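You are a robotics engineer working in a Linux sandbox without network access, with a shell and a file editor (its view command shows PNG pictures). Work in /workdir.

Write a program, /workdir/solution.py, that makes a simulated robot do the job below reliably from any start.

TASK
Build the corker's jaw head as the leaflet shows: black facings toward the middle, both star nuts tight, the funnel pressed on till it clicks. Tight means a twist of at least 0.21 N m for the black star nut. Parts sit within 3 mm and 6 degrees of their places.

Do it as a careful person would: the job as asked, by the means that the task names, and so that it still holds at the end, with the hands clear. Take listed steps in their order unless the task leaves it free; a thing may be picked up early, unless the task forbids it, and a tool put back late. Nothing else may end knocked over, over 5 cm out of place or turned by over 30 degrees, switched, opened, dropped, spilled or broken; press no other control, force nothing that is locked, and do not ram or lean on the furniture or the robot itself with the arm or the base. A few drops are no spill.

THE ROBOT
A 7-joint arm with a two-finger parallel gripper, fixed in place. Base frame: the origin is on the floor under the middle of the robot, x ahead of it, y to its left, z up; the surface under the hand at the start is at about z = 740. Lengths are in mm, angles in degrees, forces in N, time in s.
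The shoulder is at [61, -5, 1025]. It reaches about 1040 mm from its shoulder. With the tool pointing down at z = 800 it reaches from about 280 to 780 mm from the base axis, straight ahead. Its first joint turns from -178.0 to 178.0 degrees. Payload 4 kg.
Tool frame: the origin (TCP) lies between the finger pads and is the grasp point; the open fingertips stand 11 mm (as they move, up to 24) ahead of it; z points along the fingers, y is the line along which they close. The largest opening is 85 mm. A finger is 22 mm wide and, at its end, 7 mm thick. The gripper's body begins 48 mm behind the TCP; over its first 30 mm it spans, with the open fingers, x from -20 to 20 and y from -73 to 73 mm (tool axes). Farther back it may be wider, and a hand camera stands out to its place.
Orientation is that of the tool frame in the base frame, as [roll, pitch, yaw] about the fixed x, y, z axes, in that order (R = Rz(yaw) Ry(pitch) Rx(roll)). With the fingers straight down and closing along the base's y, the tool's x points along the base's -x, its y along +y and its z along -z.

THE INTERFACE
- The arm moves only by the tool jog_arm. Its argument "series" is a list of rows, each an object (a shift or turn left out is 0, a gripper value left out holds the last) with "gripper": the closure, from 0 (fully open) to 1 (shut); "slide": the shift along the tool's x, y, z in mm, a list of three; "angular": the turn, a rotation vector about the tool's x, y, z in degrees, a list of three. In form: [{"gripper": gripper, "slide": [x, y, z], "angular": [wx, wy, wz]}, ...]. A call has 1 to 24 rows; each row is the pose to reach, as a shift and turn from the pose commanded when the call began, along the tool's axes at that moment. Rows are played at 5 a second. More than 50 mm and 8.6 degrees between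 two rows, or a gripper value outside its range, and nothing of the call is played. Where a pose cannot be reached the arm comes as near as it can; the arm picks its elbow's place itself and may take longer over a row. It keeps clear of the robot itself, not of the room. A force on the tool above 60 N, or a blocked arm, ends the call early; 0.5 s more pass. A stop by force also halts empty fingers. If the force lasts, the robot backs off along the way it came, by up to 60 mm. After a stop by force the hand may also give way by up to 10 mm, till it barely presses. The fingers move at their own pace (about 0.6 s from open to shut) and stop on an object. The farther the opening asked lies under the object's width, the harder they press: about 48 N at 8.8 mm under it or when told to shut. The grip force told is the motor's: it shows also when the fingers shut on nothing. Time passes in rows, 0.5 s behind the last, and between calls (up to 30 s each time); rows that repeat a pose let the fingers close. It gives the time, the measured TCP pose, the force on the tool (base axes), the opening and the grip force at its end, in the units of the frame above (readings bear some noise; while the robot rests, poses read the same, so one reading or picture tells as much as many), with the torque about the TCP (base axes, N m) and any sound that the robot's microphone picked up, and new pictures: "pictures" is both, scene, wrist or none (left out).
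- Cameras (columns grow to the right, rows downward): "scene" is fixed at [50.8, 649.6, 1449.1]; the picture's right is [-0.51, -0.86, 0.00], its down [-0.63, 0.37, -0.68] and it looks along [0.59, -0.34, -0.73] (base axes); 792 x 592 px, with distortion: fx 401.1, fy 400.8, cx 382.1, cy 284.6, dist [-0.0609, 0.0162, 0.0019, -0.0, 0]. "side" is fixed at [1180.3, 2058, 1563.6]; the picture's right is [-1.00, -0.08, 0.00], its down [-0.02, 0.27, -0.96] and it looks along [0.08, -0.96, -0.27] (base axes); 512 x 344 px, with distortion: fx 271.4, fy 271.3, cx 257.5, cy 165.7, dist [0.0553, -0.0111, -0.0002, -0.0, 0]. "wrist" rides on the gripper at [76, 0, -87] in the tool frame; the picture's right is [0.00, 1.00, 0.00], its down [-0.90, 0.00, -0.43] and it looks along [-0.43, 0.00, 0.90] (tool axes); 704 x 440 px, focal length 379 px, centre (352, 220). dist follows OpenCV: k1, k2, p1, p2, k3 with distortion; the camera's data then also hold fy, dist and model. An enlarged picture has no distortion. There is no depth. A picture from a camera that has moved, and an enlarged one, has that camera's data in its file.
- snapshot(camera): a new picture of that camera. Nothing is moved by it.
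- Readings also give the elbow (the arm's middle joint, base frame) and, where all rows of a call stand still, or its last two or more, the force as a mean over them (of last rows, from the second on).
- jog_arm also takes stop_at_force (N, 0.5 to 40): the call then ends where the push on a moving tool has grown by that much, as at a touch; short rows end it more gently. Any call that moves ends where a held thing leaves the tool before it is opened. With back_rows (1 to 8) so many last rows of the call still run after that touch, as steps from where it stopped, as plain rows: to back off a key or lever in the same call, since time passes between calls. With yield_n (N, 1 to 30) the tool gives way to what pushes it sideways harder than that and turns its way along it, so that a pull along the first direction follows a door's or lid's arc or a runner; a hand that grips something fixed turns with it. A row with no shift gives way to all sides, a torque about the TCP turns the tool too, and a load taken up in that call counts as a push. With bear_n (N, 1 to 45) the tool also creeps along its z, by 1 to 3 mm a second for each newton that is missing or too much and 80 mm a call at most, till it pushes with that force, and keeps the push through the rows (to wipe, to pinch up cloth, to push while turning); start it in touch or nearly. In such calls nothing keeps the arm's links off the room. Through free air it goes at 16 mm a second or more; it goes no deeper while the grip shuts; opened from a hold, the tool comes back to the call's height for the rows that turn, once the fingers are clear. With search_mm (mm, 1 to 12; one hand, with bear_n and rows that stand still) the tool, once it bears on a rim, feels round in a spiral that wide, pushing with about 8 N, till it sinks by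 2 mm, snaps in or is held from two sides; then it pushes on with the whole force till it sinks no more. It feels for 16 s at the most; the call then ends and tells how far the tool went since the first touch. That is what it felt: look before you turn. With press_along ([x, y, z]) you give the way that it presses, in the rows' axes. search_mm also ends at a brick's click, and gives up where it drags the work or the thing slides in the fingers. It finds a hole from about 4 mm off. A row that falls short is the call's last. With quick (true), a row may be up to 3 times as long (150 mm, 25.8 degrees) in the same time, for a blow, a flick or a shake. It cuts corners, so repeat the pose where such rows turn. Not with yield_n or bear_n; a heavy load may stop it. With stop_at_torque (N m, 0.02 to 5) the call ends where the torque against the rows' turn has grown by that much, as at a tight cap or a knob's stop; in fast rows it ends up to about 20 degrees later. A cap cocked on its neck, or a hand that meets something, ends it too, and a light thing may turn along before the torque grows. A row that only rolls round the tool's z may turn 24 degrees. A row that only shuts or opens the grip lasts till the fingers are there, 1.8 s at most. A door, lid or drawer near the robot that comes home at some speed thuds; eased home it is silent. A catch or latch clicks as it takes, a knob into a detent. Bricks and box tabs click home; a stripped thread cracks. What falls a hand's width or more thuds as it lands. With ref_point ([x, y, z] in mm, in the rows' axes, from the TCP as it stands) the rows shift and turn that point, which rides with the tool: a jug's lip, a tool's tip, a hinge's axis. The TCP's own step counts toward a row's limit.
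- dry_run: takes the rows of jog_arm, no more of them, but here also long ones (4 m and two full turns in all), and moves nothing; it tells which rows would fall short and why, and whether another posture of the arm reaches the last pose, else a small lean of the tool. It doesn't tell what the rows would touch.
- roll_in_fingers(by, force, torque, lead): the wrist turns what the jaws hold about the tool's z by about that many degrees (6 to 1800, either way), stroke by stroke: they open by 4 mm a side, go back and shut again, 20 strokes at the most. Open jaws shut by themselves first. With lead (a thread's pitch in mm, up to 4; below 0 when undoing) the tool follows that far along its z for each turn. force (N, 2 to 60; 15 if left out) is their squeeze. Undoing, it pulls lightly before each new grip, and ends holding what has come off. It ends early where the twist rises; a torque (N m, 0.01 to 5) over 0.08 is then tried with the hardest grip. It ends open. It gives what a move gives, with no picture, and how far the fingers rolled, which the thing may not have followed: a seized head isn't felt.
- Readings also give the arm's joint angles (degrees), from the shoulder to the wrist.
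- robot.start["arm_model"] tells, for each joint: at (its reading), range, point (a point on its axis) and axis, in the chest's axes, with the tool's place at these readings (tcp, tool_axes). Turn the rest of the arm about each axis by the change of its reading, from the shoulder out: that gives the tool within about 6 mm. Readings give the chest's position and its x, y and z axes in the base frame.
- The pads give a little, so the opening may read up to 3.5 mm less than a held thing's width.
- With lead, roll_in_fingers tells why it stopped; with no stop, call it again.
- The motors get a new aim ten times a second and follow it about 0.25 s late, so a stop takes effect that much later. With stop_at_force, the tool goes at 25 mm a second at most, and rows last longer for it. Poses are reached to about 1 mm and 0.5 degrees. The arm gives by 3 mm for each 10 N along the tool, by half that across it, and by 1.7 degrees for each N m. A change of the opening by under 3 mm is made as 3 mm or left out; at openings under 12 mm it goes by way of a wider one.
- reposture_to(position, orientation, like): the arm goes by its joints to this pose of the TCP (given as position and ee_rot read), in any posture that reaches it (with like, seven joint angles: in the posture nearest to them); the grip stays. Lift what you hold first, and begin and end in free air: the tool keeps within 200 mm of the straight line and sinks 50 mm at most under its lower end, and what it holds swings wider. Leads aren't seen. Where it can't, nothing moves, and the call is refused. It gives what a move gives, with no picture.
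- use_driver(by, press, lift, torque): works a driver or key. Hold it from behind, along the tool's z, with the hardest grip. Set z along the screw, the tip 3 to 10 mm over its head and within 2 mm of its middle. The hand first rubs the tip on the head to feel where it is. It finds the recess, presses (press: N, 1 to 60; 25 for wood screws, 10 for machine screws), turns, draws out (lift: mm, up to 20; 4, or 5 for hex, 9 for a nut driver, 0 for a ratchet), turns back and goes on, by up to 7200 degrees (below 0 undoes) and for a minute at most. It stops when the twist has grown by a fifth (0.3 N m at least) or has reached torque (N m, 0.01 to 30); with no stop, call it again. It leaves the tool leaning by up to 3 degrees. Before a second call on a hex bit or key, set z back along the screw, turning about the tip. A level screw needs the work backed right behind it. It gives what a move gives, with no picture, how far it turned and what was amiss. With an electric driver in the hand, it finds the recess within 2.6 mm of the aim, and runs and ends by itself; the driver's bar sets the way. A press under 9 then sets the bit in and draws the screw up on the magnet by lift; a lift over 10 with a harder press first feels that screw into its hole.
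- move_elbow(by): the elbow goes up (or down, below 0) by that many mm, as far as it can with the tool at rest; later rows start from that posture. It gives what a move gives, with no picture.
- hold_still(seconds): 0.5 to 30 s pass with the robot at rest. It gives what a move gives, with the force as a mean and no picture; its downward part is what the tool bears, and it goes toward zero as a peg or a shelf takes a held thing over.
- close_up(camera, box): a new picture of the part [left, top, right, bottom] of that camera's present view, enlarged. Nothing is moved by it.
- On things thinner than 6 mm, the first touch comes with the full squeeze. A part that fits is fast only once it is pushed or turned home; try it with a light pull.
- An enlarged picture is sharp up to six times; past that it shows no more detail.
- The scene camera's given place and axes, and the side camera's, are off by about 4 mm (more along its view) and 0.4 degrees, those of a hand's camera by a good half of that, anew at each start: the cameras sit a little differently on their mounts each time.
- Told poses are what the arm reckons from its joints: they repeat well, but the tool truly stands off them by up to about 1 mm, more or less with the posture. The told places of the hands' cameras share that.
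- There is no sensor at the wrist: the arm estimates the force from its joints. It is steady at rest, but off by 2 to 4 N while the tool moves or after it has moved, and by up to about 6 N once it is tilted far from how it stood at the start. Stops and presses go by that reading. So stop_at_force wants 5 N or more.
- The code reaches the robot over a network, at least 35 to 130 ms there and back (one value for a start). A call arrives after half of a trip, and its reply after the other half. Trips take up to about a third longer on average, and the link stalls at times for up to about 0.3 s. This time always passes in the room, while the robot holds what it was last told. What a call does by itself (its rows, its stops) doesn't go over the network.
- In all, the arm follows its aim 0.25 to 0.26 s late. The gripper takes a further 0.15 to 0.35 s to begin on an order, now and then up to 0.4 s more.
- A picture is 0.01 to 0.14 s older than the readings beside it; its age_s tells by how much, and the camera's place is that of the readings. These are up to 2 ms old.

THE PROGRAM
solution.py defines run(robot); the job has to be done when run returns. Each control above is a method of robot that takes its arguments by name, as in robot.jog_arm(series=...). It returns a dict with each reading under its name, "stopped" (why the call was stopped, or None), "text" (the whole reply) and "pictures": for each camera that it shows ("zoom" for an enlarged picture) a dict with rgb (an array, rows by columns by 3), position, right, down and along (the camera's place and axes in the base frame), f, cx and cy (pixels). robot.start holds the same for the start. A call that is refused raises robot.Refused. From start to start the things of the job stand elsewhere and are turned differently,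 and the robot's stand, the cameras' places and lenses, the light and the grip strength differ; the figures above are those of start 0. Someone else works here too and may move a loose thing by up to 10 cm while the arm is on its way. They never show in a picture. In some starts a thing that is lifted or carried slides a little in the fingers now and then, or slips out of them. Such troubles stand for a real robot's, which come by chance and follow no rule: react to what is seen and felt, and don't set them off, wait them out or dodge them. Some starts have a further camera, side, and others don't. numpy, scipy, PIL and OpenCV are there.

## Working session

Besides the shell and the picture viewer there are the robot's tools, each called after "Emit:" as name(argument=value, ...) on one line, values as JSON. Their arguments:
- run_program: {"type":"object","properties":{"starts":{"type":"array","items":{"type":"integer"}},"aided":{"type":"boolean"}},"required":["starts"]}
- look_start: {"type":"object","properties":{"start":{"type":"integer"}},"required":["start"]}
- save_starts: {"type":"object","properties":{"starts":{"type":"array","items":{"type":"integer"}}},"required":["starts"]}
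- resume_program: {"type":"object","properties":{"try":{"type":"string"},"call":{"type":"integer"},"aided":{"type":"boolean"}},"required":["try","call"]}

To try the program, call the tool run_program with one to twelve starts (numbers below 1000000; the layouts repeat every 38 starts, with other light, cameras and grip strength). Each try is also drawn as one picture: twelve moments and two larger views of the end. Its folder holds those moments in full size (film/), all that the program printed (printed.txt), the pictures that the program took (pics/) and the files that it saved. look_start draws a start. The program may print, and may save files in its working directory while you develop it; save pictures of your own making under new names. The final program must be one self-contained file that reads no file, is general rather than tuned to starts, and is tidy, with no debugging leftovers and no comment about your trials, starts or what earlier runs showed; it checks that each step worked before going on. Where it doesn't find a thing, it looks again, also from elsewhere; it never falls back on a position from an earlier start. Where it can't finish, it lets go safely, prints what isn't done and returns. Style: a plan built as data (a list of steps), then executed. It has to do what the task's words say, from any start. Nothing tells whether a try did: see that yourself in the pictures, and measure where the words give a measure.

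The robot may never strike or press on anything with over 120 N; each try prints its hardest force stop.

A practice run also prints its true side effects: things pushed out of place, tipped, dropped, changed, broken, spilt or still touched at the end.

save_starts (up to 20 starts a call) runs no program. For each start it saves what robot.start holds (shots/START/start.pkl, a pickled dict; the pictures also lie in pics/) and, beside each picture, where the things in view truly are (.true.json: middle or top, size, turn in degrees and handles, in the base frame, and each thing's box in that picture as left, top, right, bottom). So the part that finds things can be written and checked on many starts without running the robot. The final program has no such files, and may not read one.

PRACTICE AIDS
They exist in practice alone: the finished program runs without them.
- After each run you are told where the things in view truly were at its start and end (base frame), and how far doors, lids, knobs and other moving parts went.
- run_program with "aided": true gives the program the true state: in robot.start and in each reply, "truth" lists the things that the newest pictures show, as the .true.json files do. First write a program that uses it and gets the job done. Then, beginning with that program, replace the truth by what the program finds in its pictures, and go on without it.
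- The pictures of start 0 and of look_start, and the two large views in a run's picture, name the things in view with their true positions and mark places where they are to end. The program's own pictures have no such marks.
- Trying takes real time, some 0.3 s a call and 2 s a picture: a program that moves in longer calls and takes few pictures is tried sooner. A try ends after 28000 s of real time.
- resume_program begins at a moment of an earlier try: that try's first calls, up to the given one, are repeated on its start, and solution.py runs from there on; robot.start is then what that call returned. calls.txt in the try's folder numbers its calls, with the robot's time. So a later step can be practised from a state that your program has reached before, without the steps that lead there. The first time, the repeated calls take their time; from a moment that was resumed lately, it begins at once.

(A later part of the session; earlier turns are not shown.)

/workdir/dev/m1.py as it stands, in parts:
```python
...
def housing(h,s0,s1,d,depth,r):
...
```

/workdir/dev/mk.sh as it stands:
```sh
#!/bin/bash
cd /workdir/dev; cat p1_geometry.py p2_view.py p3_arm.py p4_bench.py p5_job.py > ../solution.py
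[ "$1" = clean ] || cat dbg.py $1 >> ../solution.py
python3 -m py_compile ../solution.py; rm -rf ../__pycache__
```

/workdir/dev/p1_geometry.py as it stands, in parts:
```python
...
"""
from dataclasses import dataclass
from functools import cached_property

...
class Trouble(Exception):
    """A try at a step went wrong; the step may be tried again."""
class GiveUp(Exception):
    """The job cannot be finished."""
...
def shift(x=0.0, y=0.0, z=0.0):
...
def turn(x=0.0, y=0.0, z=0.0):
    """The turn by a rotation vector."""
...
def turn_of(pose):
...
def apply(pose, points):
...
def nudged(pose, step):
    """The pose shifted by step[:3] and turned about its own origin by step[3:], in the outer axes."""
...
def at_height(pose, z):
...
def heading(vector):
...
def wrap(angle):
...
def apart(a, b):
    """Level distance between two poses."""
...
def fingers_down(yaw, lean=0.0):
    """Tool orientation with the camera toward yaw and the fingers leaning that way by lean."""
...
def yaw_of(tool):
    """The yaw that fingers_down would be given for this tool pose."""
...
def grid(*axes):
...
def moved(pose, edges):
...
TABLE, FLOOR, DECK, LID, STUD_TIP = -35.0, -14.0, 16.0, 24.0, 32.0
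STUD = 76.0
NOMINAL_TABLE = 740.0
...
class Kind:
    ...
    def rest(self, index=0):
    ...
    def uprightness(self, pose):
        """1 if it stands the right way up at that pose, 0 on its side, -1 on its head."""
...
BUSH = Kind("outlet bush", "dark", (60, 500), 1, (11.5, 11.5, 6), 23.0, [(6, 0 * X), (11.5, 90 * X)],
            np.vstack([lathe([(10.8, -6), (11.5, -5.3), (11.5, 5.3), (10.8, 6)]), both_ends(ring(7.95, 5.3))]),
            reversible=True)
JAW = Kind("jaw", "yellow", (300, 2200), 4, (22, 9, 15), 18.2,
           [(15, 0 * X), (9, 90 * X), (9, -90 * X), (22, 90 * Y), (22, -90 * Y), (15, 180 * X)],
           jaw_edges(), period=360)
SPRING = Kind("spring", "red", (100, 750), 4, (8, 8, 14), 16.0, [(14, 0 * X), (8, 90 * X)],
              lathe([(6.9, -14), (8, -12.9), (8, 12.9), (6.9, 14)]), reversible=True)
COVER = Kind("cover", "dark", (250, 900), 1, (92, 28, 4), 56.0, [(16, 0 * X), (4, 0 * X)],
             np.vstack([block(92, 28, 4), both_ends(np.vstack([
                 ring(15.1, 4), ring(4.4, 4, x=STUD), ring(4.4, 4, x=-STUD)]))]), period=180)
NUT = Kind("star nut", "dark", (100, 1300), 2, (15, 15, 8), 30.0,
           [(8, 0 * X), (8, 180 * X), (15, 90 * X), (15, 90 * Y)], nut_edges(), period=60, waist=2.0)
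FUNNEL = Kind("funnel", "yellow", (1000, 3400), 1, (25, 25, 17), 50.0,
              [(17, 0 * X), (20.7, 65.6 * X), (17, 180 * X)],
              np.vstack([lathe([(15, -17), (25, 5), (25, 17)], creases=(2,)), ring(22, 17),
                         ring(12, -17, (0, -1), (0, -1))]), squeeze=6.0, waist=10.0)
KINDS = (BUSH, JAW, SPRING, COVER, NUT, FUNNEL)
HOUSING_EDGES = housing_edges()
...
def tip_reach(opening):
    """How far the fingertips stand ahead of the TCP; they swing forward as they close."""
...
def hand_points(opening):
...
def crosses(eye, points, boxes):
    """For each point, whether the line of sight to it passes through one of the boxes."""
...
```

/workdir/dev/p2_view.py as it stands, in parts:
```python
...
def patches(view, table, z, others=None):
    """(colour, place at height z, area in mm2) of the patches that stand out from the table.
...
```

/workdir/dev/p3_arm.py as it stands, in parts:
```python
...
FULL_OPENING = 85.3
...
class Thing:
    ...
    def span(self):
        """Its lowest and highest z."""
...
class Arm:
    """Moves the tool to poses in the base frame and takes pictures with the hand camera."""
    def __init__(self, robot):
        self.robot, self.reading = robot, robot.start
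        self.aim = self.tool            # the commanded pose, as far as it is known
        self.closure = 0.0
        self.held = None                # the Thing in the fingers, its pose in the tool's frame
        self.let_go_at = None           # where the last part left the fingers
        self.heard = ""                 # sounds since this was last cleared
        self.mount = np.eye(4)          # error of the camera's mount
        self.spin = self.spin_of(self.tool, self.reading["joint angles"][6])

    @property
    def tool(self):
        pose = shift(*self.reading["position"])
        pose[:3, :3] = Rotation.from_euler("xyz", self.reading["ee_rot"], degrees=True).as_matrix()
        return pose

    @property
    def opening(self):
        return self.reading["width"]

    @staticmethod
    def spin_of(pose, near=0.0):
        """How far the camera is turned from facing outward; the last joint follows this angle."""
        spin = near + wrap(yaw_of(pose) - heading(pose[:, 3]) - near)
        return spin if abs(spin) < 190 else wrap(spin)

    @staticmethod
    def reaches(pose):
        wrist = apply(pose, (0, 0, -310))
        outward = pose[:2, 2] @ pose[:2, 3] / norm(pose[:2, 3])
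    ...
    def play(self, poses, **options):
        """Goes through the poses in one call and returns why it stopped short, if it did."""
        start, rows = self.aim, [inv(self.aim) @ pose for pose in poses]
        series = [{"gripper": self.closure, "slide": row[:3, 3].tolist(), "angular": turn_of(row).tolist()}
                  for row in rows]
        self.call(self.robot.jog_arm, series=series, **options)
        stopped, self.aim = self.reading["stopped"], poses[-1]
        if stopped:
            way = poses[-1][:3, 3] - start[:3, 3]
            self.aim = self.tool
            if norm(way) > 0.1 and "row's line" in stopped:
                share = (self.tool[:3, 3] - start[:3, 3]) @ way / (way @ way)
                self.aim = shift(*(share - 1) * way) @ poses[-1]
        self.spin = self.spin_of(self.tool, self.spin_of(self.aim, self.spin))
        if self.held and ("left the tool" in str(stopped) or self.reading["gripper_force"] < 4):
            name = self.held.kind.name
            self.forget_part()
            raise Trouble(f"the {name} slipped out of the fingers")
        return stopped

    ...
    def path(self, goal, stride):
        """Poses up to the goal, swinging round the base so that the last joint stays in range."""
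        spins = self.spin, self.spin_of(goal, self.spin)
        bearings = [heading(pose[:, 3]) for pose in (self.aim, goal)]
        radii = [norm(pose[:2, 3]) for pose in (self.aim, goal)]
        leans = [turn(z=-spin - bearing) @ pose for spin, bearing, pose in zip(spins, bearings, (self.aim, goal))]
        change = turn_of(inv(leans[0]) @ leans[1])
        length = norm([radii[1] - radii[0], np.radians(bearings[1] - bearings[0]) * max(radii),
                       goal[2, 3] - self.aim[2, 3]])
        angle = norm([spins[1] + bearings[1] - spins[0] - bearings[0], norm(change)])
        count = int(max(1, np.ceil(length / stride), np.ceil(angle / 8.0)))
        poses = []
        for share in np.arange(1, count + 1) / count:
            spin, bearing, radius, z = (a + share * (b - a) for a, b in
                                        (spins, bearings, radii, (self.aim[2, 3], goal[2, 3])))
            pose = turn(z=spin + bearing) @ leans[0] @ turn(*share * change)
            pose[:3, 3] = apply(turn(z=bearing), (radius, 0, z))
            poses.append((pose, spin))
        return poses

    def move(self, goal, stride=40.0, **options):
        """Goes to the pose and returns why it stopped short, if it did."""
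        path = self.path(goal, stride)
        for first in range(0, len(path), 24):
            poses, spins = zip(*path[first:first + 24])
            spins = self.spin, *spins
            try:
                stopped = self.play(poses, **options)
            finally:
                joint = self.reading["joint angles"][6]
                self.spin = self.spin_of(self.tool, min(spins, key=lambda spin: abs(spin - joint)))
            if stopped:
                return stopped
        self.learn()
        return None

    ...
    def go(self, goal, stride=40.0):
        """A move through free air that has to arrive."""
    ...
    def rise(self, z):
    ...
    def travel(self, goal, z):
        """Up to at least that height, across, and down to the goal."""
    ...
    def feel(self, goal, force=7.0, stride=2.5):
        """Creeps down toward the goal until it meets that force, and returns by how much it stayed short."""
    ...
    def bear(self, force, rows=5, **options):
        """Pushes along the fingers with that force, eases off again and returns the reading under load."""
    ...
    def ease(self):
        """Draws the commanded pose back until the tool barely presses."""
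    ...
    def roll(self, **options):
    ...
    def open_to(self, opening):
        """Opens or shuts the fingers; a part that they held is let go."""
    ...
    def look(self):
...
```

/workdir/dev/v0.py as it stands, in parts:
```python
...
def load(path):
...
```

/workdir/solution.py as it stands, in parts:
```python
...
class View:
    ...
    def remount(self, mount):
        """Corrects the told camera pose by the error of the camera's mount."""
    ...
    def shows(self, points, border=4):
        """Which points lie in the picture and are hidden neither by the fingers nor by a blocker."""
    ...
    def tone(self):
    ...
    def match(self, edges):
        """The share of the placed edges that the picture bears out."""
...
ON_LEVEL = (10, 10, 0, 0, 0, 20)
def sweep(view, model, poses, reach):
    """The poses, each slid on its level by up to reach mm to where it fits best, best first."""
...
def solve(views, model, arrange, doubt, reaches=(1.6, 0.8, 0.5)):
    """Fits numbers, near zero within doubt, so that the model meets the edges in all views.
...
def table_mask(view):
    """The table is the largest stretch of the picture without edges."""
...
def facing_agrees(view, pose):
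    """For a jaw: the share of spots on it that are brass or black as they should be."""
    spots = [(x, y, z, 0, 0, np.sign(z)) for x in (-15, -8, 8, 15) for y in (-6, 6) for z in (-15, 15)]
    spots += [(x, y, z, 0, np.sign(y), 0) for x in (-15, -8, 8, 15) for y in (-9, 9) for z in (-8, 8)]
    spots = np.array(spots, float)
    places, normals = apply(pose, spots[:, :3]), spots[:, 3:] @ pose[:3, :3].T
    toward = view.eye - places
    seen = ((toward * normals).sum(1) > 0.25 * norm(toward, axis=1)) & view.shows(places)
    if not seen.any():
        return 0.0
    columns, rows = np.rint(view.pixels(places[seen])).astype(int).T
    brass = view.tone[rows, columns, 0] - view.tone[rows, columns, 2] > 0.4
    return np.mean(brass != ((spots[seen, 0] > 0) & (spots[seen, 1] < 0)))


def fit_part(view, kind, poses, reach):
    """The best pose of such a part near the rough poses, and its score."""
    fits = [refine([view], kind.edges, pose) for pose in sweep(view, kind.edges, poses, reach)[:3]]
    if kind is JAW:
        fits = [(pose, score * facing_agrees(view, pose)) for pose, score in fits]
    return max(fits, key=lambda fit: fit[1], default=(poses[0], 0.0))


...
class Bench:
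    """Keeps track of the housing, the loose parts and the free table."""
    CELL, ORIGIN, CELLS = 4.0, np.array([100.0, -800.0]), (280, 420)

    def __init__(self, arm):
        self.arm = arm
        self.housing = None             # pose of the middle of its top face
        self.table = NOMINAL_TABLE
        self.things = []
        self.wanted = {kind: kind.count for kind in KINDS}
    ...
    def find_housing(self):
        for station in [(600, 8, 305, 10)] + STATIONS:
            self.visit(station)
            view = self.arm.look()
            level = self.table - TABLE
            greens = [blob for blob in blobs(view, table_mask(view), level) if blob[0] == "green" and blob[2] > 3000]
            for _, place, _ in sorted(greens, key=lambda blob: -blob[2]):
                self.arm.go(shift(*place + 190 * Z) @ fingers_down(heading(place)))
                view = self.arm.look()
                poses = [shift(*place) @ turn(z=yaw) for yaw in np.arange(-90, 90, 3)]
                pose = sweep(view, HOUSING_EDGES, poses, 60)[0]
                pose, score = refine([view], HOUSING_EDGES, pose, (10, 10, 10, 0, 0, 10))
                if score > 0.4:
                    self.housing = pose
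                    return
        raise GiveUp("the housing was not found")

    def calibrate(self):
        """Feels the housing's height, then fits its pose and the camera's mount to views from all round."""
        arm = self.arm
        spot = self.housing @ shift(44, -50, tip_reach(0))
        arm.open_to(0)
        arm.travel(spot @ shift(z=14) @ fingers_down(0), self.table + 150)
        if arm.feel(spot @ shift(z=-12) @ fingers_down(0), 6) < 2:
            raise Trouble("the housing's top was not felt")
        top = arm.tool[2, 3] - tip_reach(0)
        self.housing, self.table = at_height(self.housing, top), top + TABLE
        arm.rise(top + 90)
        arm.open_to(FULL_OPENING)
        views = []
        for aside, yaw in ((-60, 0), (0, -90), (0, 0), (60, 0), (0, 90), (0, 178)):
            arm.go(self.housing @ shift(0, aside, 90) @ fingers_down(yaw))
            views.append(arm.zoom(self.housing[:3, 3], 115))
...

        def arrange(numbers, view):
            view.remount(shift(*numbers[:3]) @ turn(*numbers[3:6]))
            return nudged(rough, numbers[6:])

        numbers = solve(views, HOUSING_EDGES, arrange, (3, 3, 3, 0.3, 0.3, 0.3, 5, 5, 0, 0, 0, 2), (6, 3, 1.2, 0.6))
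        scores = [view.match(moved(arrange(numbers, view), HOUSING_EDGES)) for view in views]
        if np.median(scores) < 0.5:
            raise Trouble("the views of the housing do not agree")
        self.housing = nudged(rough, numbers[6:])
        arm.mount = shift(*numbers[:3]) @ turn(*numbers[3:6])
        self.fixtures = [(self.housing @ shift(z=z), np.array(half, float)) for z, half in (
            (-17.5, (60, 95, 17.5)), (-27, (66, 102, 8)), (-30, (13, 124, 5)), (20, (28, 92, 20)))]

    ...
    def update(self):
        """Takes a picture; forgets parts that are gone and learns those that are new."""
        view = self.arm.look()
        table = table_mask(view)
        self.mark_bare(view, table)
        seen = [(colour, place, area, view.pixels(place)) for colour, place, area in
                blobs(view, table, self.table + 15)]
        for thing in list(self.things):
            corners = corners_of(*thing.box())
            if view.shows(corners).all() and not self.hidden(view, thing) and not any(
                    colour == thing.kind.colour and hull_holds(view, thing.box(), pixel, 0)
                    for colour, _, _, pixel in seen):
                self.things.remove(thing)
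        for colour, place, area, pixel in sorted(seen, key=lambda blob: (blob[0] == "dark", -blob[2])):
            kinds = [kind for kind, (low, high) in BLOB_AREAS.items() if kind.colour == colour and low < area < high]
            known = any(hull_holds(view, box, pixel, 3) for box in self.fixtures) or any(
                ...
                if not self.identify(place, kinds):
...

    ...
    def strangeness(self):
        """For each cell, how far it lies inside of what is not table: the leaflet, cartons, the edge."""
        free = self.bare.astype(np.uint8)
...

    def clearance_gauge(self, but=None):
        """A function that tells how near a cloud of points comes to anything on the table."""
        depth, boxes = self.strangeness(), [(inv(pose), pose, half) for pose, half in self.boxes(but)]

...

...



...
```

```bash
cd /workdir/dev && python3 - <<'E'
s=open('p3_arm.py').read()
s=s.replace('''        self.spin = self.spin_of(self.tool, self.reading["joint angles"][6])

    @property
    def tool''','''
    @property
    def tool''')
s=s.replace('''    @staticmethod
    def spin_of''','''    @property
    def spin(self):
        return self.spin_of(self.aim, self.reading["joint angles"][6])

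    @staticmethod
    def spin_of''')
s=s.replace('''        self.spin = self.spin_of(self.tool, self.spin_of(self.aim, self.spin))
''','')
s=s.replace('''        self.spin = self.spin_of(self.tool, self.reading["joint angles"][6])
''','')
s=s.replace("poses.append((pose, spin))","poses.append(pose)")
a=s.index("            poses, spins = zip"); b=s.index("            if stopped:\n                return stopped")
s=s[:a]+"            stopped = self.play(path[first:first + 24], **options)\n"+s[b:]
open('p3_arm.py','w').write(s)
E
cat > p4_bench.py <<'E'

# ---------------------------------------------------------------- what lies where

def corners_of(pose, half):
    return apply(pose, grid(*((-h, h) for h in half)))


def hull_of(view, box, margin=0.0):
    return cv2.convexHull(view.pixels(corners_of(box[0], box[1] + margin)).astype(np.float32))


def hull_holds(view, box, pixel, margin=0.0):
    return cv2.pointPolygonTest(hull_of(view, box, margin), tuple(map(float, pixel)), False) > 0


def facing_agrees(view, pose):
    """For a jaw: the share of spots on it that are brass or black as they should be."""
    spots = [(x, y, z, 0, 0, np.sign(z)) for x in (-15, -8, 8, 15) for y in (-6, 6) for z in (-15, 15)]
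    spots += [(x, y, z, 0, np.sign(y), 0) for x in (-15, -8, 8, 15) for y in (-9, 9) for z in (-8, 8)]
    spots = np.array(spots, float)
    places, normals = apply(pose, spots[:, :3]), spots[:, 3:] @ pose[:3, :3].T
    toward = view.eye - places
    seen = ((toward * normals).sum(1) > 0.25 * norm(toward, axis=1)) & view.shows(places)
    if not seen.any():
        return 0.0
    columns, rows = np.rint(view.pixels(places[seen])).astype(int).T
    brass = view.tone[rows, columns, 0] - view.tone[rows, columns, 2] > 0.4
    return np.mean(brass != ((spots[seen, 0] > 0) & (spots[seen, 1] < 0)))


def fit_part(view, kind, poses, reach, doubt=ON_LEVEL, axes=np.eye(4)):
    """The best pose of such a part near the rough poses, and its score."""
    fits = [refine([view], kind.edges, pose, doubt, axes) for pose in sweep(view, kind.edges, poses, reach)[:3]]
    if kind is JAW:
        fits = [(pose, score * facing_agrees(view, pose)) for pose, score in fits]
    return max(fits, key=lambda fit: fit[1], default=(poses[0], 0.0))


def turnings(kind, pose, yaws=None):
    """The pose turned about the vertical by these yaws, or else in all ways that look different."""
    period = kind.period if abs(pose[2, 2]) > 0.98 else 360
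    if yaws is None:
        yaws = np.arange(0, period, 4 if kind is COVER else 10)
    return [nudged(pose, np.array([0, 0, 0, 0, 0, yaw])) for yaw in yaws] if period else [pose]


GOOD_FIT, FAIR_FIT = 0.7, 0.6
# Places to look from: distance from the base, bearing, height over the table, lean of the fingers.
STATIONS = [(500, 5, 300, 0), (500, 40, 300, 0), (670, 38, 305, 15), (650, 8, 305, 15), (670, -22, 305, 15),
            (500, -28, 300, 0), (800, -18, 270, 30), (800, 8, 290, 30), (800, 32, 270, 30),
            (560, 55, 260, 5), (590, 22, 260, 5), (590, -10, 260, 5), (560, -45, 260, 5),
            (450, -12, 220, 0), (450, 22, 220, 0)]


class Bench:
    """Keeps track of the housing, the loose parts and the free table."""
    CELL, ORIGIN, CELLS = 4.0, np.array([100.0, -800.0]), (280, 420)

    def __init__(self, arm):
        self.arm = arm
        self.housing = None             # pose of the middle of its top face
        self.table = NOMINAL_TABLE
        self.things = []                # the loose parts
        self.wanted = {kind: kind.count for kind in KINDS}
        self.fixtures = []              # boxes round the housing
        self.cover_rest = []            # the box of the cover's rest, once it is known
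        self.dismissed = []             # patches that were looked at and are no parts
        self.bare = np.zeros(self.CELLS, bool)

    def visit(self, radius, bearing, height, lean):
        pose = turn(z=bearing) @ shift(radius, 0, self.table + height) @ fingers_down(0, lean)
        self.arm.travel(pose, self.table + 150)

    # ---- the housing

    def find_housing(self):
        for station in [(600, 8, 305, 10)] + STATIONS:
            self.visit(*station)
            view = self.arm.look()
            greens = [(area, place) for colour, place, area in patches(view, table_mask(view), self.table - TABLE)
                      if colour == "green" and area > 3000]
            for _, place in sorted(greens, key=lambda green: -green[0]):
                self.arm.go(shift(*place + 190 * Z) @ fingers_down(heading(place)))
                view = self.arm.look()
                poses = [shift(*place) @ turn(z=yaw) for yaw in np.arange(-90, 90, 3)]
                pose = sweep(view, HOUSING_EDGES, poses, 60)[0]
                pose, score = refine([view], HOUSING_EDGES, pose, (10, 10, 10, 0, 0, 10))
                if score > 0.4:
                    self.housing = pose
                    return
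        raise Trouble("the housing was not found")

    def calibrate(self):
        """Feels the housing's height, then fits its pose and the camera's mount to views from all round."""
        arm = self.arm
        spot = self.housing @ shift(44, -50, tip_reach(0))
        arm.open_to(0)
        arm.travel(spot @ shift(z=14) @ fingers_down(0), self.table + 150)
        if arm.feel(spot @ shift(z=-12) @ fingers_down(0), 6) < 2:
            raise Trouble("the housing's top was not felt")
        top = arm.tool[2, 3] - tip_reach(0)
        self.housing, self.table = at_height(self.housing, top), top + TABLE
        arm.rise(top + 90)
        arm.open_to(FULL_OPENING)
        views = []
        for aside, yaw in ((-60, 0), (0, -90), (0, 0), (60, 0), (0, 90), (0, 178)):
            arm.go(self.housing @ shift(0, aside, 90) @ fingers_down(yaw))
            views.append(arm.zoom(self.housing[:3, 3], 115))
        rough = self.housing

        def arrange(numbers, view):
            view.remount(shift(*numbers[:3]) @ turn(*numbers[3:6]))
            return nudged(rough, numbers[6:])

        numbers = solve(views, HOUSING_EDGES, arrange, (3, 3, 3, 0.3, 0.3, 0.3, 5, 5, 0, 0, 0, 2), (6, 3, 1.2, 0.6))
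        scores = [view.match(moved(arrange(numbers, view), HOUSING_EDGES)) for view in views]
        if np.median(scores) < 0.5:
            raise Trouble("the views of the housing do not agree")
        self.housing = nudged(rough, numbers[6:])
        arm.mount = shift(*numbers[:3]) @ turn(*numbers[3:6])
        self.fixtures = [(self.housing @ shift(z=z), np.array(half, float)) for z, half in (
            (-17.5, (60, 95, 17.5)), (-27, (66, 102, 8)), (-30, (13, 124, 5)), (20, (28, 92, 20)))]

    # ---- loose parts

    def missing(self, kinds=KINDS):
        return [kind for kind in kinds if sum(thing.kind is kind for thing in self.things) < self.wanted[kind]]

    def boxes(self, but=None):
        return self.fixtures + [thing.box() for thing in self.things if thing is not but]

    def survey(self, kinds=KINDS):
        """Looks over the table until all parts of these kinds are known; the second round is thorough."""
        for thorough in (False, True):
            self.dismissed = []
            for station in STATIONS:
                if not self.missing(kinds):
                    return
                self.visit(*station)
                self.update(thorough)

    def look_round(self, place, kind):
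        """Searches for a part of that kind near the place where it was lost."""
        radius, bearing = norm(place[:2]), heading(place)
        lean = np.clip((radius - 640) / 7, 0, 35)
        for aside in (0, -9, 9):
            self.dismissed = []
            self.visit(np.clip(radius - 30 - 3 * lean, 420, 830), bearing + aside, 190, lean)
            self.update(thorough=True)
            if not self.missing([kind]):
                return

    def update(self, thorough):
        """Takes a picture; forgets parts that are gone and learns those that are new.

        A thorough look also finds parts that lie on their sides or heads.
        """
        if self.arm.opening < FULL_OPENING - 3:
            self.arm.open_to(FULL_OPENING)
        view = self.arm.look()
        table = table_mask(view)
        self.mark_bare(view, table)
        seen = [(colour, place, area, view.pixels(place)) for colour, place, area in
                patches(view, table, self.table + 15, self.unexplained(view, table) if thorough else None)]
        for thing in list(self.things):
            if view.shows(corners_of(*thing.box())).all() and not self.hidden(view, thing) and not any(
                    colour == thing.kind.colour and hull_holds(view, thing.box(), pixel)
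                    for colour, _, _, pixel in seen):
                self.things.remove(thing)
        order = {"dark": 1, "any": 2}
        for colour, place, area, pixel in sorted(seen, key=lambda patch: (order.get(patch[0], 0), -patch[2])):
            kinds = [kind for kind in KINDS if kind.colour == colour and kind.areas[0] < area < kind.areas[1]]
            if colour == "any":
                kinds = [kind for kind in self.missing() if 0.3 < area / (4 * kind.half[0] * kind.half[1]) < 4]
            known = any(hull_holds(view, box, pixel, 3) for box in self.fixtures) or any(
                hull_holds(view, thing.box(), pixel, 4 * (colour in order))
                for thing in self.things if colour in (*order, thing.kind.colour))
            tried = any(other == colour and norm(place - spot) < 6 for other, spot in self.dismissed)
            if kinds and not known and not tried and view.shows(place + grid((-9, 9), (-9, 9), (0,))).all():
                if not self.identify(place, kinds, thorough):
                    self.dismissed.append((colour, place))

    def unexplained(self, view, table):
        """The mask of what is neither table nor a known thing."""
        mask = (~table).astype(np.uint8)
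        for box in self.boxes():
            if ((corners_of(*box) - view.eye) @ view.camera[:3, 2] > 50).all():
                cv2.fillConvexPoly(mask, np.rint(hull_of(view, box, 3)).astype(np.int32), 0)
        return mask

    def hidden(self, view, thing):
        return any(crosses(apply(inv(pose), view.eye), apply(inv(pose), thing.pose[None, :3, 3]),
                           np.array([[-half, half]]))[0] for pose, half in self.boxes(but=thing))

    def identify(self, place, kinds, thorough):
        """Takes a closer look at that place and notes the part that lies there, if there is one."""
        view = self.arm.zoom(place, 75)
        spot = shift(place[0], place[1], self.table)
        fits = [(kind, *fit_part(view, kind, turnings(kind, spot @ kind.rest(index)), 15))
                for kind in kinds for index in range(len(kind.rests) if thorough else 1)]
        kind, pose, score = max(fits, key=lambda fit: fit[2])
        if kind is COVER and score > 0.35:
            pose, score = fit_part(self.arm.zoom(place, 190), kind, turnings(kind, pose), 4)
        if score < (FAIR_FIT if thorough else GOOD_FIT):
            return False
        self.things = [thing for thing in self.things if apart(thing.pose, pose) > 12] + [Thing(kind, pose)]
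        if kind is COVER and not self.cover_rest:
            self.cover_rest = [(at_height(pose, self.table + 5), np.array([64.0, 36.0, 5.0]))]
        return True

    # ---- free room

    def mark_bare(self, view, table):
        cells = grid(*map(np.arange, self.CELLS))
        places = np.c_[self.ORIGIN + self.CELL * cells, np.full(len(cells), self.table)]
        pixels = np.rint(view.pixels(places)).astype(int)
        inside = ((pixels >= 0) & (pixels < view.size)).all(1)
        self.bare[tuple(cells[inside].T)] |= table[pixels[inside, 1], pixels[inside, 0]]

    def strangeness(self):
        """For each cell, how far it lies inside of what is not table: the leaflet, cartons, the edge."""
        free = self.bare.astype(np.uint8)
        for pose, half in self.boxes() + self.cover_rest:
            cells = (corners_of(pose, half + 20)[:, :2] - self.ORIGIN) / self.CELL
            cv2.fillConvexPoly(free, cv2.convexHull(np.rint(cells[:, ::-1]).astype(np.int32)), 1)
        strange = cv2.morphologyEx(1 - free, cv2.MORPH_OPEN, cv2.getStructuringElement(cv2.MORPH_ELLIPSE, (15, 15)))
        return self.CELL * (cv2.distanceTransform(strange, cv2.DIST_L2, 3)
                            - cv2.distanceTransform(1 - strange, cv2.DIST_L2, 3))

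    def clearance_gauge(self, but=None):
        """A function that tells how near a cloud of points comes to anything on the table."""
        depth = self.strangeness()
        boxes = [(inv(pose), pose, half) for pose, half in self.boxes(but) + self.cover_rest]

        def gauge(points):
            cells = np.clip(np.rint((points[:, :2] - self.ORIGIN) / self.CELL).astype(int), 0,
                            np.array(self.CELLS) - 1)
            slope = np.maximum(points[:, 2] - self.table - 40, 0) / 1.5
            gaps = [np.min(slope - depth[cells[:, 0], cells[:, 1]])]
            for local, pose, half in boxes:
                if norm(pose[:2, 3] - points[0, :2]) < 200 + half.max():
                    outside = abs(apply(local, points)) - half
                    gaps.append(np.min(norm(np.maximum(outside, 0), axis=1) + np.minimum(outside.max(1), 0)))
            return min(gaps)

        return gauge
E
cat > p5_pick.py <<'E'

# ---------------------------------------------------------------- picking

LEANS = range(-40, 60, 5)       # within these the hand stays clear of the table


@dataclass
class Grasp:
    tool: np.ndarray
    width: float
    final: bool                 # held as its step needs it; otherwise it is set down nearer or turned
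    opening: float = FULL_OPENING


def closing_lines(thing):
    """(direction, width, cost) of the nearly level lines along which the fingers can close on a part."""
    kind, axes = thing.kind, thing.pose[:3, :3].T
    if kind is JAW:
        lines = [(apply(turn(z=skew), axis), 2 * half, 2 * abs(skew))
                 for axis, half in zip(axes, kind.half) for skew in (0, -10, 10, -20, 20)]
    elif kind is COVER:
        lines = [(axes[1], kind.width, 0)]
    else:
        others = [apply(turn(z=yaw), X) for yaw in range(0, 180, 15)] if abs(axes[2, 2]) > 0.97 else [Z]
        lines = [(np.cross(axes[2], other), kind.width, 0) for other in others]
    lines = [(sign * way / norm(way), width, cost) for way, width, cost in lines for sign in (1, -1)]
    return [(way, width, cost + 100 * abs(way[2])) for way, width, cost in lines if abs(way[2]) < 0.6]


def pinch(thing, way, width, lean):
    """The tool's pose that has the part as well between its pads as what it lies on allows."""
    down = way * way[2] - Z
    pose = np.eye(4)
    pose[:3, :3] = np.stack([np.cross(way, down) / norm(down), way, down / norm(down)], 1)
    point = apply(thing.pose, thing.kind.waist * Z)
    room = point[2] - thing.span()[0] - 1.5
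    sine, cosine = max(abs(np.sin(np.radians(lean))), 1e-3), np.cos(np.radians(lean))
    deep = min(5, 0.7 * room)
    aside = np.clip(11 - (room - deep * cosine) / sine, 0, 8)
    deep = min(deep, (room - (11 - aside) * sine) / cosine)
    return shift(*point) @ pose @ turn(y=lean) @ shift(np.sign(lean) * aside, 0, deep - tip_reach(width))


def setting_lean(held):
    """How many quarter turns the held part will still lack, and the lean at which to set it down."""
    axis = held.pose[:3, 2 if abs(held.pose[1, 2]) < 0.7 else 0]
    leans = wrap(heading([-axis[2], axis[0]]) + np.arange(0, 360, 90))
    options = [(round(1 - held.kind.uprightness(fingers_down(0, lean) @ held.pose)), lean)
               for lean in leans if LEANS[0] - 5 < lean < LEANS[-1] + 5]
    return min(options, key=lambda option: (option[0], abs(option[1])))


class Picker:
    """Brings a part into the fingers."""

    def __init__(self, arm, bench):
        self.arm, self.bench = arm, bench

    def seat_tool(self, step, held):
        """The tool's pose that sets a part, held at that pose, on its seat."""
        seat = self.bench.housing @ step.seat
        if step.kind is JAW:
            return seat @ inv(held)
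        yaws = [0 if held[0, 3] < 0 else 180] if step.kind is SPRING else [0, 180]
        tools = [seat @ turn(z=yaw - yaw_of(inv(held))) @ inv(held) for yaw in yaws]
        return min(tools, key=lambda tool: abs(self.arm.spin_of(tool) + 20))

    def final_grasps(self, step, thing):
        """(cost, grasp) for the ways to take a standing part so that it can be built in."""
        kind, pose = thing.kind, thing.pose
        if pose[2, 2] < 0.995:
            return
        tips = max(kind.half[2] - step.depth, self.bench.table + 1.5 - pose[2, 3])
        for yaw in range(0, 360, {0: 15, 360: 180}.get(kind.period, kind.period)):
            sides = {JAW: [np.cos(np.radians(yaw))], SPRING: [-1, 1]}.get(kind, [0])
            for side in sides:
                tool = pose @ turn(z=yaw) @ shift(side * step.offset, 0, tips + tip_reach(kind.width)) @ fingers_down(0)
                here, there = (abs(self.arm.spin_of(at)) for at in (tool, self.seat_tool(step, inv(tool) @ pose)))
                cost = here / 4 + 3 * max(here - 140, 0) + max(there - 120, 0) + 10 * (side > 0 and kind is SPRING)
                yield cost, Grasp(tool, kind.width, True)

    def first_grasps(self, thing):
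        """(cost, grasp) for the ways to take a part in order to set it down nearer or to right it."""
        for way, width, cost in closing_lines(thing):
            for lean in LEANS:
                tool = pinch(thing, way, width, lean)
                spin = abs(self.arm.spin_of(tool))
                if spin < (150 if lean == 0 else 135):
                    lacking, later = setting_lean(Thing(thing.kind, inv(tool) @ thing.pose))
                    leaning = max(abs(lean - 7), abs(later - 7))
                    yield 300 * (1 + lacking) + cost + leaning + spin / 10, Grasp(tool, width, False)

    def plan_grasp(self, step, thing):
        """The cheapest grasp that is in reach and leaves room round the hand, or None."""
        gauge = self.bench.clearance_gauge(but=thing)
        best, least = None, np.inf
        for cost, grasp in sorted([*self.final_grasps(step, thing), *self.first_grasps(thing)], key=lambda pair: pair[0]):
            if cost > least:
                break
            if self.arm.reaches(grasp.tool) and self.arm.reaches(shift(z=60) @ grasp.tool):
                for extra in (22, 10):
                    opening = min(grasp.width + extra, FULL_OPENING)
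                    room = gauge(apply(grasp.tool, hand_points(opening)))
                    total = cost + (22 - extra) + 30 * max(8 - room, 0)
                    if room > 0 and total < least:
                        best, least = replace(grasp, opening=opening), total
        return best

    def choose(self, step):
        """The nearest part of the step's kind that can be taken, and its grasp."""
        bench, kind = self.bench, step.kind
        if not any(thing.kind is kind for thing in bench.things):
            bench.survey([kind])
        things = sorted((thing for thing in bench.things if thing.kind is kind), key=lambda thing: norm(thing.pose[:2, 3]))
        for thing in things:
            grasp = self.plan_grasp(step, thing)
            if grasp:
                return thing, grasp
        for thing in things:
            bench.things.remove(thing)
            bench.look_round(thing.pose[:3, 3], kind)
        raise Trouble(f"no {kind.name} was found that can be taken")

    def hover(self, grasp):
        lowest = apply(grasp.tool, hand_points(grasp.opening))[:, 2].min()
        return shift(z=self.bench.table + 48 - lowest) @ grasp.tool

    def approach(self, step):
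        """Stands over a part of the step's kind, freshly seen, and returns it with its grasp."""
        arm, bench, kind = self.arm, self.bench, step.kind
        for _ in range(4):
            thing, grasp = self.choose(step)
            arm.closure = 1 - grasp.opening / FULL_OPENING
            hover = self.hover(grasp)
            arm.travel(hover, hover[2, 3] + 55)
            view = arm.zoom(thing.pose[:3, 3], 50 + max(kind.half))
            pose, score = fit_part(view, kind, turnings(kind, thing.pose, (0, -5, 5)), 8)
            if score >= FAIR_FIT:
                grasp.tool, thing.pose = pose @ inv(thing.pose) @ grasp.tool, pose
                return thing, grasp
            bench.things.remove(thing)
            bench.look_round(thing.pose[:3, 3], kind)
        raise Trouble(f"the {kind.name} is never where it was seen")

    def take(self, thing, grasp):
        arm, kind = self.arm, thing.kind
        arm.go(self.hover(grasp))
        self.bench.things.remove(thing)
        arm.let_go_at = thing.pose[:3, 3]
        if arm.feel(grasp.tool, 10) > 2.5:
            raise Trouble(f"the fingers met something beside the {kind.name}")
        arm.open_to(grasp.width - kind.squeeze)
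        if not -4.5 < arm.opening - grasp.width < 2.5:
            arm.open_to(grasp.opening)
            raise Trouble(f"the {kind.name} is not well gripped")
        arm.held = Thing(kind, self.squared(inv(arm.tool) @ thing.pose))
        arm.rise(arm.aim[2, 3] + 60)

    @staticmethod
    def squared(pose):
        """The pose in the tool's frame after the pads have centred the part and turned it flat to them."""
        pose = shift(y=-pose[1, 3]) @ pose
        axis = pose[:3, np.argmax(abs(pose[1, :3]))]
        return pose if abs(axis[1]) < 0.9 else nudged(pose, np.r_[0, 0, 0, np.degrees(np.cross(axis, Y) * np.sign(axis[1]))])

    def setting_place(self):
        """The tool's pose that puts the held part, as upright as may be, on the nearest free spot."""
        arm, bench, held = self.arm, self.bench, self.arm.held
        lacking, lean = setting_lean(held)
        hand = hand_points(min(arm.opening + 14, FULL_OPENING))
        gauge, reach = bench.clearance_gauge(), 35 + max(held.kind.half)
        square = grid(np.linspace(-reach, reach, 7), np.linspace(-reach, reach, 7), (bench.table + 5,))
        spots = [apply(turn(z=bearing), radius * X) for radius in range(500, 730, 20) for bearing in range(-50, 60, 2)]
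        best, most = None, -np.inf
        for spot in sorted(spots, key=lambda spot: norm(spot[:2] - arm.tool[:2, 3])):
            side = 90 if arm.spin > 0 else -90
            for spin in ([] if lacking else [np.clip(arm.spin, -120, 120)]) + [side, -side]:
                tool = fingers_down(heading(spot) + spin, lean)
                part = Thing(held.kind, tool @ held.pose)
                lowest = min(part.span()[0], apply(tool, hand)[:, 2].min() - 2)
                tool = shift(*spot[:2] - part.pose[:2, 3], bench.table - lowest) @ tool
                if arm.reaches(tool) and arm.reaches(shift(z=90) @ tool):
                    room = min(gauge(square + spot), gauge(apply(tool, hand)))
                    if room > 15:
                        return tool
                    if room > most:
                        best, most = tool, room
        if most < -25:
            raise Trouble(f"there is no room to set the {held.kind.name} down")
        return best

    def set_down(self):
        arm, bench, held = self.arm, self.bench, self.arm.held
        tool = self.setting_place()
        arm.travel(shift(z=14) @ tool, max(tool[2, 3] + 90, arm.aim[2, 3]))
        arm.feel(shift(z=-1.5) @ tool, 6)
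        pose, kind = arm.tool @ held.pose, held.kind
        arm.open_to(arm.opening + 14)
        if kind.uprightness(pose) > 0.99:
            pose = shift(*pose[:2, 3], bench.table + kind.half[2]) @ turn(z=heading(pose[:, 0]))
        bench.things.append(Thing(kind, pose))
        arm.rise(tool[2, 3] + 60)

    def fetch(self, step):
        for _ in range(5):
            thing, grasp = self.approach(step)
            self.take(thing, grasp)
            if grasp.final:
                return
            self.set_down()
        raise Trouble(f"the {step.kind.name} could not be stood up within reach")
E
cat > p6_job.py <<'E'

# ---------------------------------------------------------------- the plan

@dataclass(frozen=True, eq=False)
class Step:
    name: str
    kind: Kind
    seat: np.ndarray    # the part's final pose in the housing's frame
    entry: float        # how far over its seat it first meets something
    depth: float        # how far the fingertips reach down its sides
    offset: float       # where they hold it, along its x
    put: str            # the method of Builder that puts it in
    fasten: str = ""    # the method that then makes it fast


PLAN = [
    Step("outlet bush pressed into the bore", BUSH, shift(z=FLOOR - 6), 12, 5.5, 0, "put_bush", "press_bush"),
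    *(Step(f"jaw {k + 1} in the pocket", JAW, turn(z=90 * k) @ shift(22.25, 9.25, FLOOR + 15) @ turn(z=-90),
           30, 12, 9.25, "put_jaw") for k in range(4)),
    *(Step(f"spring {k + 1} in its slot", SPRING, turn(z=90 * k) @ shift(40, 9, FLOOR + 14),
           30, 10.5, 4.5, "put_spring") for k in range(4)),
    Step("cover on the studs", COVER, shift(z=DECK + 4) @ turn(z=90), 16, 7, 0, "put_cover"),
    *(Step(f"star nut {k + 1} tight", NUT, shift(0, y, LID + 8), 8, 11, 0, "put_nut", "tighten_nut")
      for k, y in enumerate((STUD, -STUD))),
    Step("funnel clicked into the cover", FUNNEL, shift(z=LID + 10), 7, 12, 0, "put_funnel", "snap_funnel"),
]

TRIES = 7
TIGHT = 0.21            # N m
# Where a part is tried, one place after the other, when it lands on a rim.
AROUND = np.array([(0, 0)] * 2 + [apply(turn(z=angle), radius * Y)[:2] for radius, angles in (
    (0.7, (0, 180, 90, 270)), (1.2, (0, 180, 60, 240, 120, 300))) for angle in angles])


# ---------------------------------------------------------------- building

class Builder:
    """Carries out the steps of the plan."""

    def __init__(self, robot):
        self.arm = Arm(robot)
        self.bench = Bench(self.arm)
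        self.picker = Picker(self.arm, self.bench)
        self.done = []

    # ---- measuring

    def seat(self, step):
        return self.bench.housing @ step.seat

    def zoom(self, point, size):
        view = self.arm.zoom(point, size)
        view.blockers = [(self.seat(step), np.array(step.kind.half) - 0.5) for step in self.done]
        return view

    def sight(self, step):
        """Carries the part over its seat and measures it in the fingers, and the housing under it."""
        arm, bench, kind = self.arm, self.bench, step.kind
        goal = self.picker.seat_tool(step, arm.held.pose)
        clear = bench.housing[2, 3] + LID + 28 + kind.half[2] - self.seat(step)[2, 3]
        arm.travel(shift(z=step.entry + 7) @ goal, goal[2, 3] + clear)
        expected = arm.tool @ arm.held.pose
        view = self.zoom(expected[:3, 3] - 10 * Z, 200 if kind is COVER else 110)
        part = self.in_fingers(view, kind, expected)
        arm.held.pose = inv(arm.tool) @ part
        view.blockers.append((part, np.array(kind.half) + 0.5))
        bench.housing, _ = refine([view], HOUSING_EDGES, bench.housing, (1.5, 1.5, 0, 0, 0, 0.5))

    def in_fingers(self, view, kind, expected):
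        """The held part's pose. It keeps its height and lean unless the picture shows that it has slid."""
        tool, yaw = view.tool, 1 if kind.period else 0
        slid, score = refine([view], kind.edges, expected, (3, 1, 2, 0.5, 2, yaw), tool)
        if score < 0.8:
            poses = [tool @ nudged(inv(tool) @ expected, np.array([0, 0, z, 0, lean, 0]))
                     for z in (0, 4, 8) for lean in range(-24, 25, 6)]
            other, better = fit_part(view, kind, poses, 10, (4, 2, 4, 0.5, 6, yaw), tool)
            if better > score + 0.1:
                slid, score = other, better
        if score < FAIR_FIT - 0.1:
            raise Trouble(f"the {kind.name} is not seen well in the fingers")
        if abs(slid[2, 3] - expected[2, 3]) > 2.5 or norm(turn_of(slid @ inv(expected))) > 3:
            return slid
        return refine([view], kind.edges, shift(*(slid - expected)[:2, 3]) @ expected, (3, 1, 0, 0, 0, yaw), tool)[0]

    def well_held(self, step):
        """Whether the part still sits in the fingers so that they clear its neighbours."""
        pose, kind = self.arm.held.pose, step.kind
        depth = tip_reach(kind.width) - pose[2, 3] + kind.half[2]
        return pose[2, 2] < -np.cos(np.radians(5)) and abs(abs(pose[0, 3]) - step.offset) < 4 and -4 < depth - step.depth < 2.5

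    def seated(self, step, over=0.0):
        """Whether a picture shows the part on its seat, or by no more than that over it."""
        arm, kind, seat = self.arm, step.kind, self.seat(step)
        z = seat[2, 3] + kind.half[2] + 55
        if apart(arm.aim, seat) > 15:
            arm.travel(at_height(shift(*seat[:3, 3]), z + 15) @ fingers_down(heading(seat[:, 3])), z + 50)
        arm.rise(z)
        view = arm.zoom(seat[:3, 3], 200 if kind is COVER else 100)
        top = kind.edges[kind.edges[:, 2] > kind.half[2] - 1.5]
        poses = turnings(kind, shift(z=over / 2) @ seat, None if kind is NUT else (0,))
        pose, score = refine([view], top, sweep(view, top, poses, 2.5)[0], (3, 3, 3 + over, 0, 0, 3))
        x, y, z = apply(inv(seat), pose[:3, 3])
        square = kind is NUT or norm(turn_of(inv(seat) @ pose)) < 5
        return score > FAIR_FIT and norm([x, y]) < 2.8 + over / 2 and -4.5 < z < 4.5 + over and square

    def off(self, step):
        """How far the held part stands off its seat, in the seat's axes."""
        return apply(inv(self.seat(step)), (self.arm.tool @ self.arm.held.pose)[:3, 3])

    # ---- putting parts in

    def aim(self, step, x, y, z):
        """The tool's pose that holds the part this far off its seat, in the seat's axes."""
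        seat = self.seat(step)
        return seat @ shift(x, y, z) @ inv(seat) @ self.picker.seat_tool(step, self.arm.held.pose)

    def enter(self, step, rim, aims, force=6.0, depth=2.0):
        """Taps the part down at one aim after the other until it is that deep under the rim's height."""
        for x, y in aims:
            self.arm.go(self.aim(step, x, y, rim + 2.5))
            self.arm.feel(self.aim(step, x, y, rim - depth - 0.35 * force), force, stride=1.2)
            if self.off(step)[2] < rim - depth:
                return
            self.arm.rise(self.arm.aim[2, 3] + 2.5)
        raise Trouble(f"the {step.kind.name} does not find its way in")

    def bed(self, step, x=0.0, y=0.0):
        """Slides the entered part down onto its seat and lets go."""
        if self.arm.feel(self.aim(step, x, y, -0.7), 18) > 4:
            raise Trouble(f"the {step.kind.name} sticks on its way down")
        self.arm.open_to(step.kind.width + 5)

    def pass_jaws(self, step, x, y):
        self.arm.go(self.aim(step, x, y, step.entry + 2))
        if self.arm.feel(self.aim(step, x, y, 2.5 - FLOOR), 7) > 3:
            raise Trouble(f"the {step.kind.name} lands on a jaw")

    def put_bush(self, step):
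        self.arm.go(self.aim(step, 0, 0, step.entry + 2.5))
        self.arm.feel(self.aim(step, 0, 0, step.depth + 1), 6, stride=1.2)
        for force in (12, 25):
            if self.off(step)[2] > step.entry - 3.5:
                self.arm.bear(force, search_mm=2)
        if self.off(step)[2] > step.entry - 2:
            raise Trouble("the outlet bush does not enter the bore")
        self.arm.open_to(step.kind.width + 6)

    def put_jaw(self, step):
        """A jaw passes its neighbours with room to spare, closes up to them and slides down along them."""
        others = [apply(inv(self.seat(step)), self.seat(other)[:3, 3]) for other in self.done if other.kind is JAW]
        ahead = any(x > 20 and y > -30 for x, y, _ in others)
        beside = any(x < 0 and y < -20 for x, y, _ in others)
        self.pass_jaws(step, -2 if ahead else 1.5, 2 if beside else -1.5)
        self.enter(step, -FLOOR, [(0.4 + more if ahead else 1.5 + more, -0.4 - more if beside else -1.5 - more)
                                  for more in (0, 0.5, 1, 1.5)])
        self.arm.go(self.aim(step, -0.3, 0.3, 10))
        self.bed(step, -0.3, 0.3)

    def put_spring(self, step):
        self.pass_jaws(step, 2, 0)
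        self.enter(step, -FLOOR, AROUND * [0.6, 1] - [0.4, 0])
        self.bed(step)

    def put_cover(self, step):
        self.enter(step, step.entry, AROUND, force=8, depth=3)
        if self.arm.feel(self.aim(step, 0, 0, -0.7), 8) > 1.7:
            self.arm.bear(15, search_mm=2)
        self.bed(step)

    def put_nut(self, step):
        """Sets the nut on its stud and runs it on by two turns."""
        self.arm.go(self.aim(step, 0, 0, step.entry + 2))
        if self.arm.feel(self.aim(step, 0, 0, 0), 6, stride=1.2) < 2:
            raise Trouble("the star nut does not meet its stud")
        self.arm.roll(by=720, force=15, torque=0.3, lead=1.25)

    def put_funnel(self, step):
        self.arm.heard = ""
        self.enter(step, step.entry, AROUND, depth=3)
        self.arm.feel(self.aim(step, 0, 0, -2), 8)
        self.arm.open_to(step.kind.width + 10)

    # ---- making parts fast

    def touch(self, step, opening):
        """Lays the fingertips on the part's top and returns how far that stands over its seated height."""
        arm = self.arm
        top = apply(self.seat(step), step.kind.half[2] * Z)
        goal = shift(*top + tip_reach(opening) * Z) @ fingers_down(yaw_of(arm.aim))
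        arm.rise(goal[2, 3] + 14)
        arm.open_to(opening)
        arm.go(shift(z=14) @ goal)
        return arm.feel(shift(z=-2.5) @ goal, 6) - 2.5

    def press(self, force):
        """Presses on from a touch and returns how far the fingers sank."""
        before = self.arm.tool[2, 3]
        return before - self.arm.bear(force, rows=10)["position"][2]

    def press_bush(self, step):
        height = self.touch(step, 0) - self.press(44)
        self.arm.rise(self.arm.aim[2, 3] + 30)
        self.arm.open_to(40)
        if height > 1.5:
            raise Trouble("the outlet bush stands proud of the floor")

    def stroke(self, start):
        """Turns the hand by 72 degrees in stages and returns the mean of the four greatest twists."""
        twists = []
        for angle in range(6, 73, 6):
            self.arm.play([start @ turn(z=angle)] * 2)
            twists.append(self.arm.reading["ft_torque"][2])
        return np.mean(sorted(twists)[-4:])

    def tighten_nut(self, step):
        """Runs the nut down, then wrenches it with the hardest grip and measures the twist that it holds."""
        arm, kind = self.arm, step.kind
        grip = apply(self.seat(step), (kind.half[2] - step.depth + tip_reach(kind.width)) * Z)
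        start = shift(*grip) @ fingers_down(40)
        if norm(arm.aim[:3, 3] - grip) > 12:
            arm.open_to(kind.width + 14)
            arm.go(shift(z=25) @ start)
            arm.feel(shift(z=2) @ start, 10)
        if not any(arm.roll(by=1800, force=15, torque=0.3, lead=1.25)["stopped"] for _ in range(5)):
            raise Trouble("the star nut turns without getting tight")
        arm.open_to(kind.width + 14)
        arm.go(start)
        idle = self.stroke(start)
        arm.go(start)
        arm.open_to(0)
        twist = self.stroke(start) - idle
        arm.open_to(kind.width + 14)
        if twist < TIGHT + 0.05:
            raise Trouble("the star nut is not tight")
        height = self.touch(step, 0)
        arm.rise(arm.aim[2, 3] + 30)
        arm.open_to(44)
        if height > 2:
            raise Trouble("the star nut is stuck over the cover")

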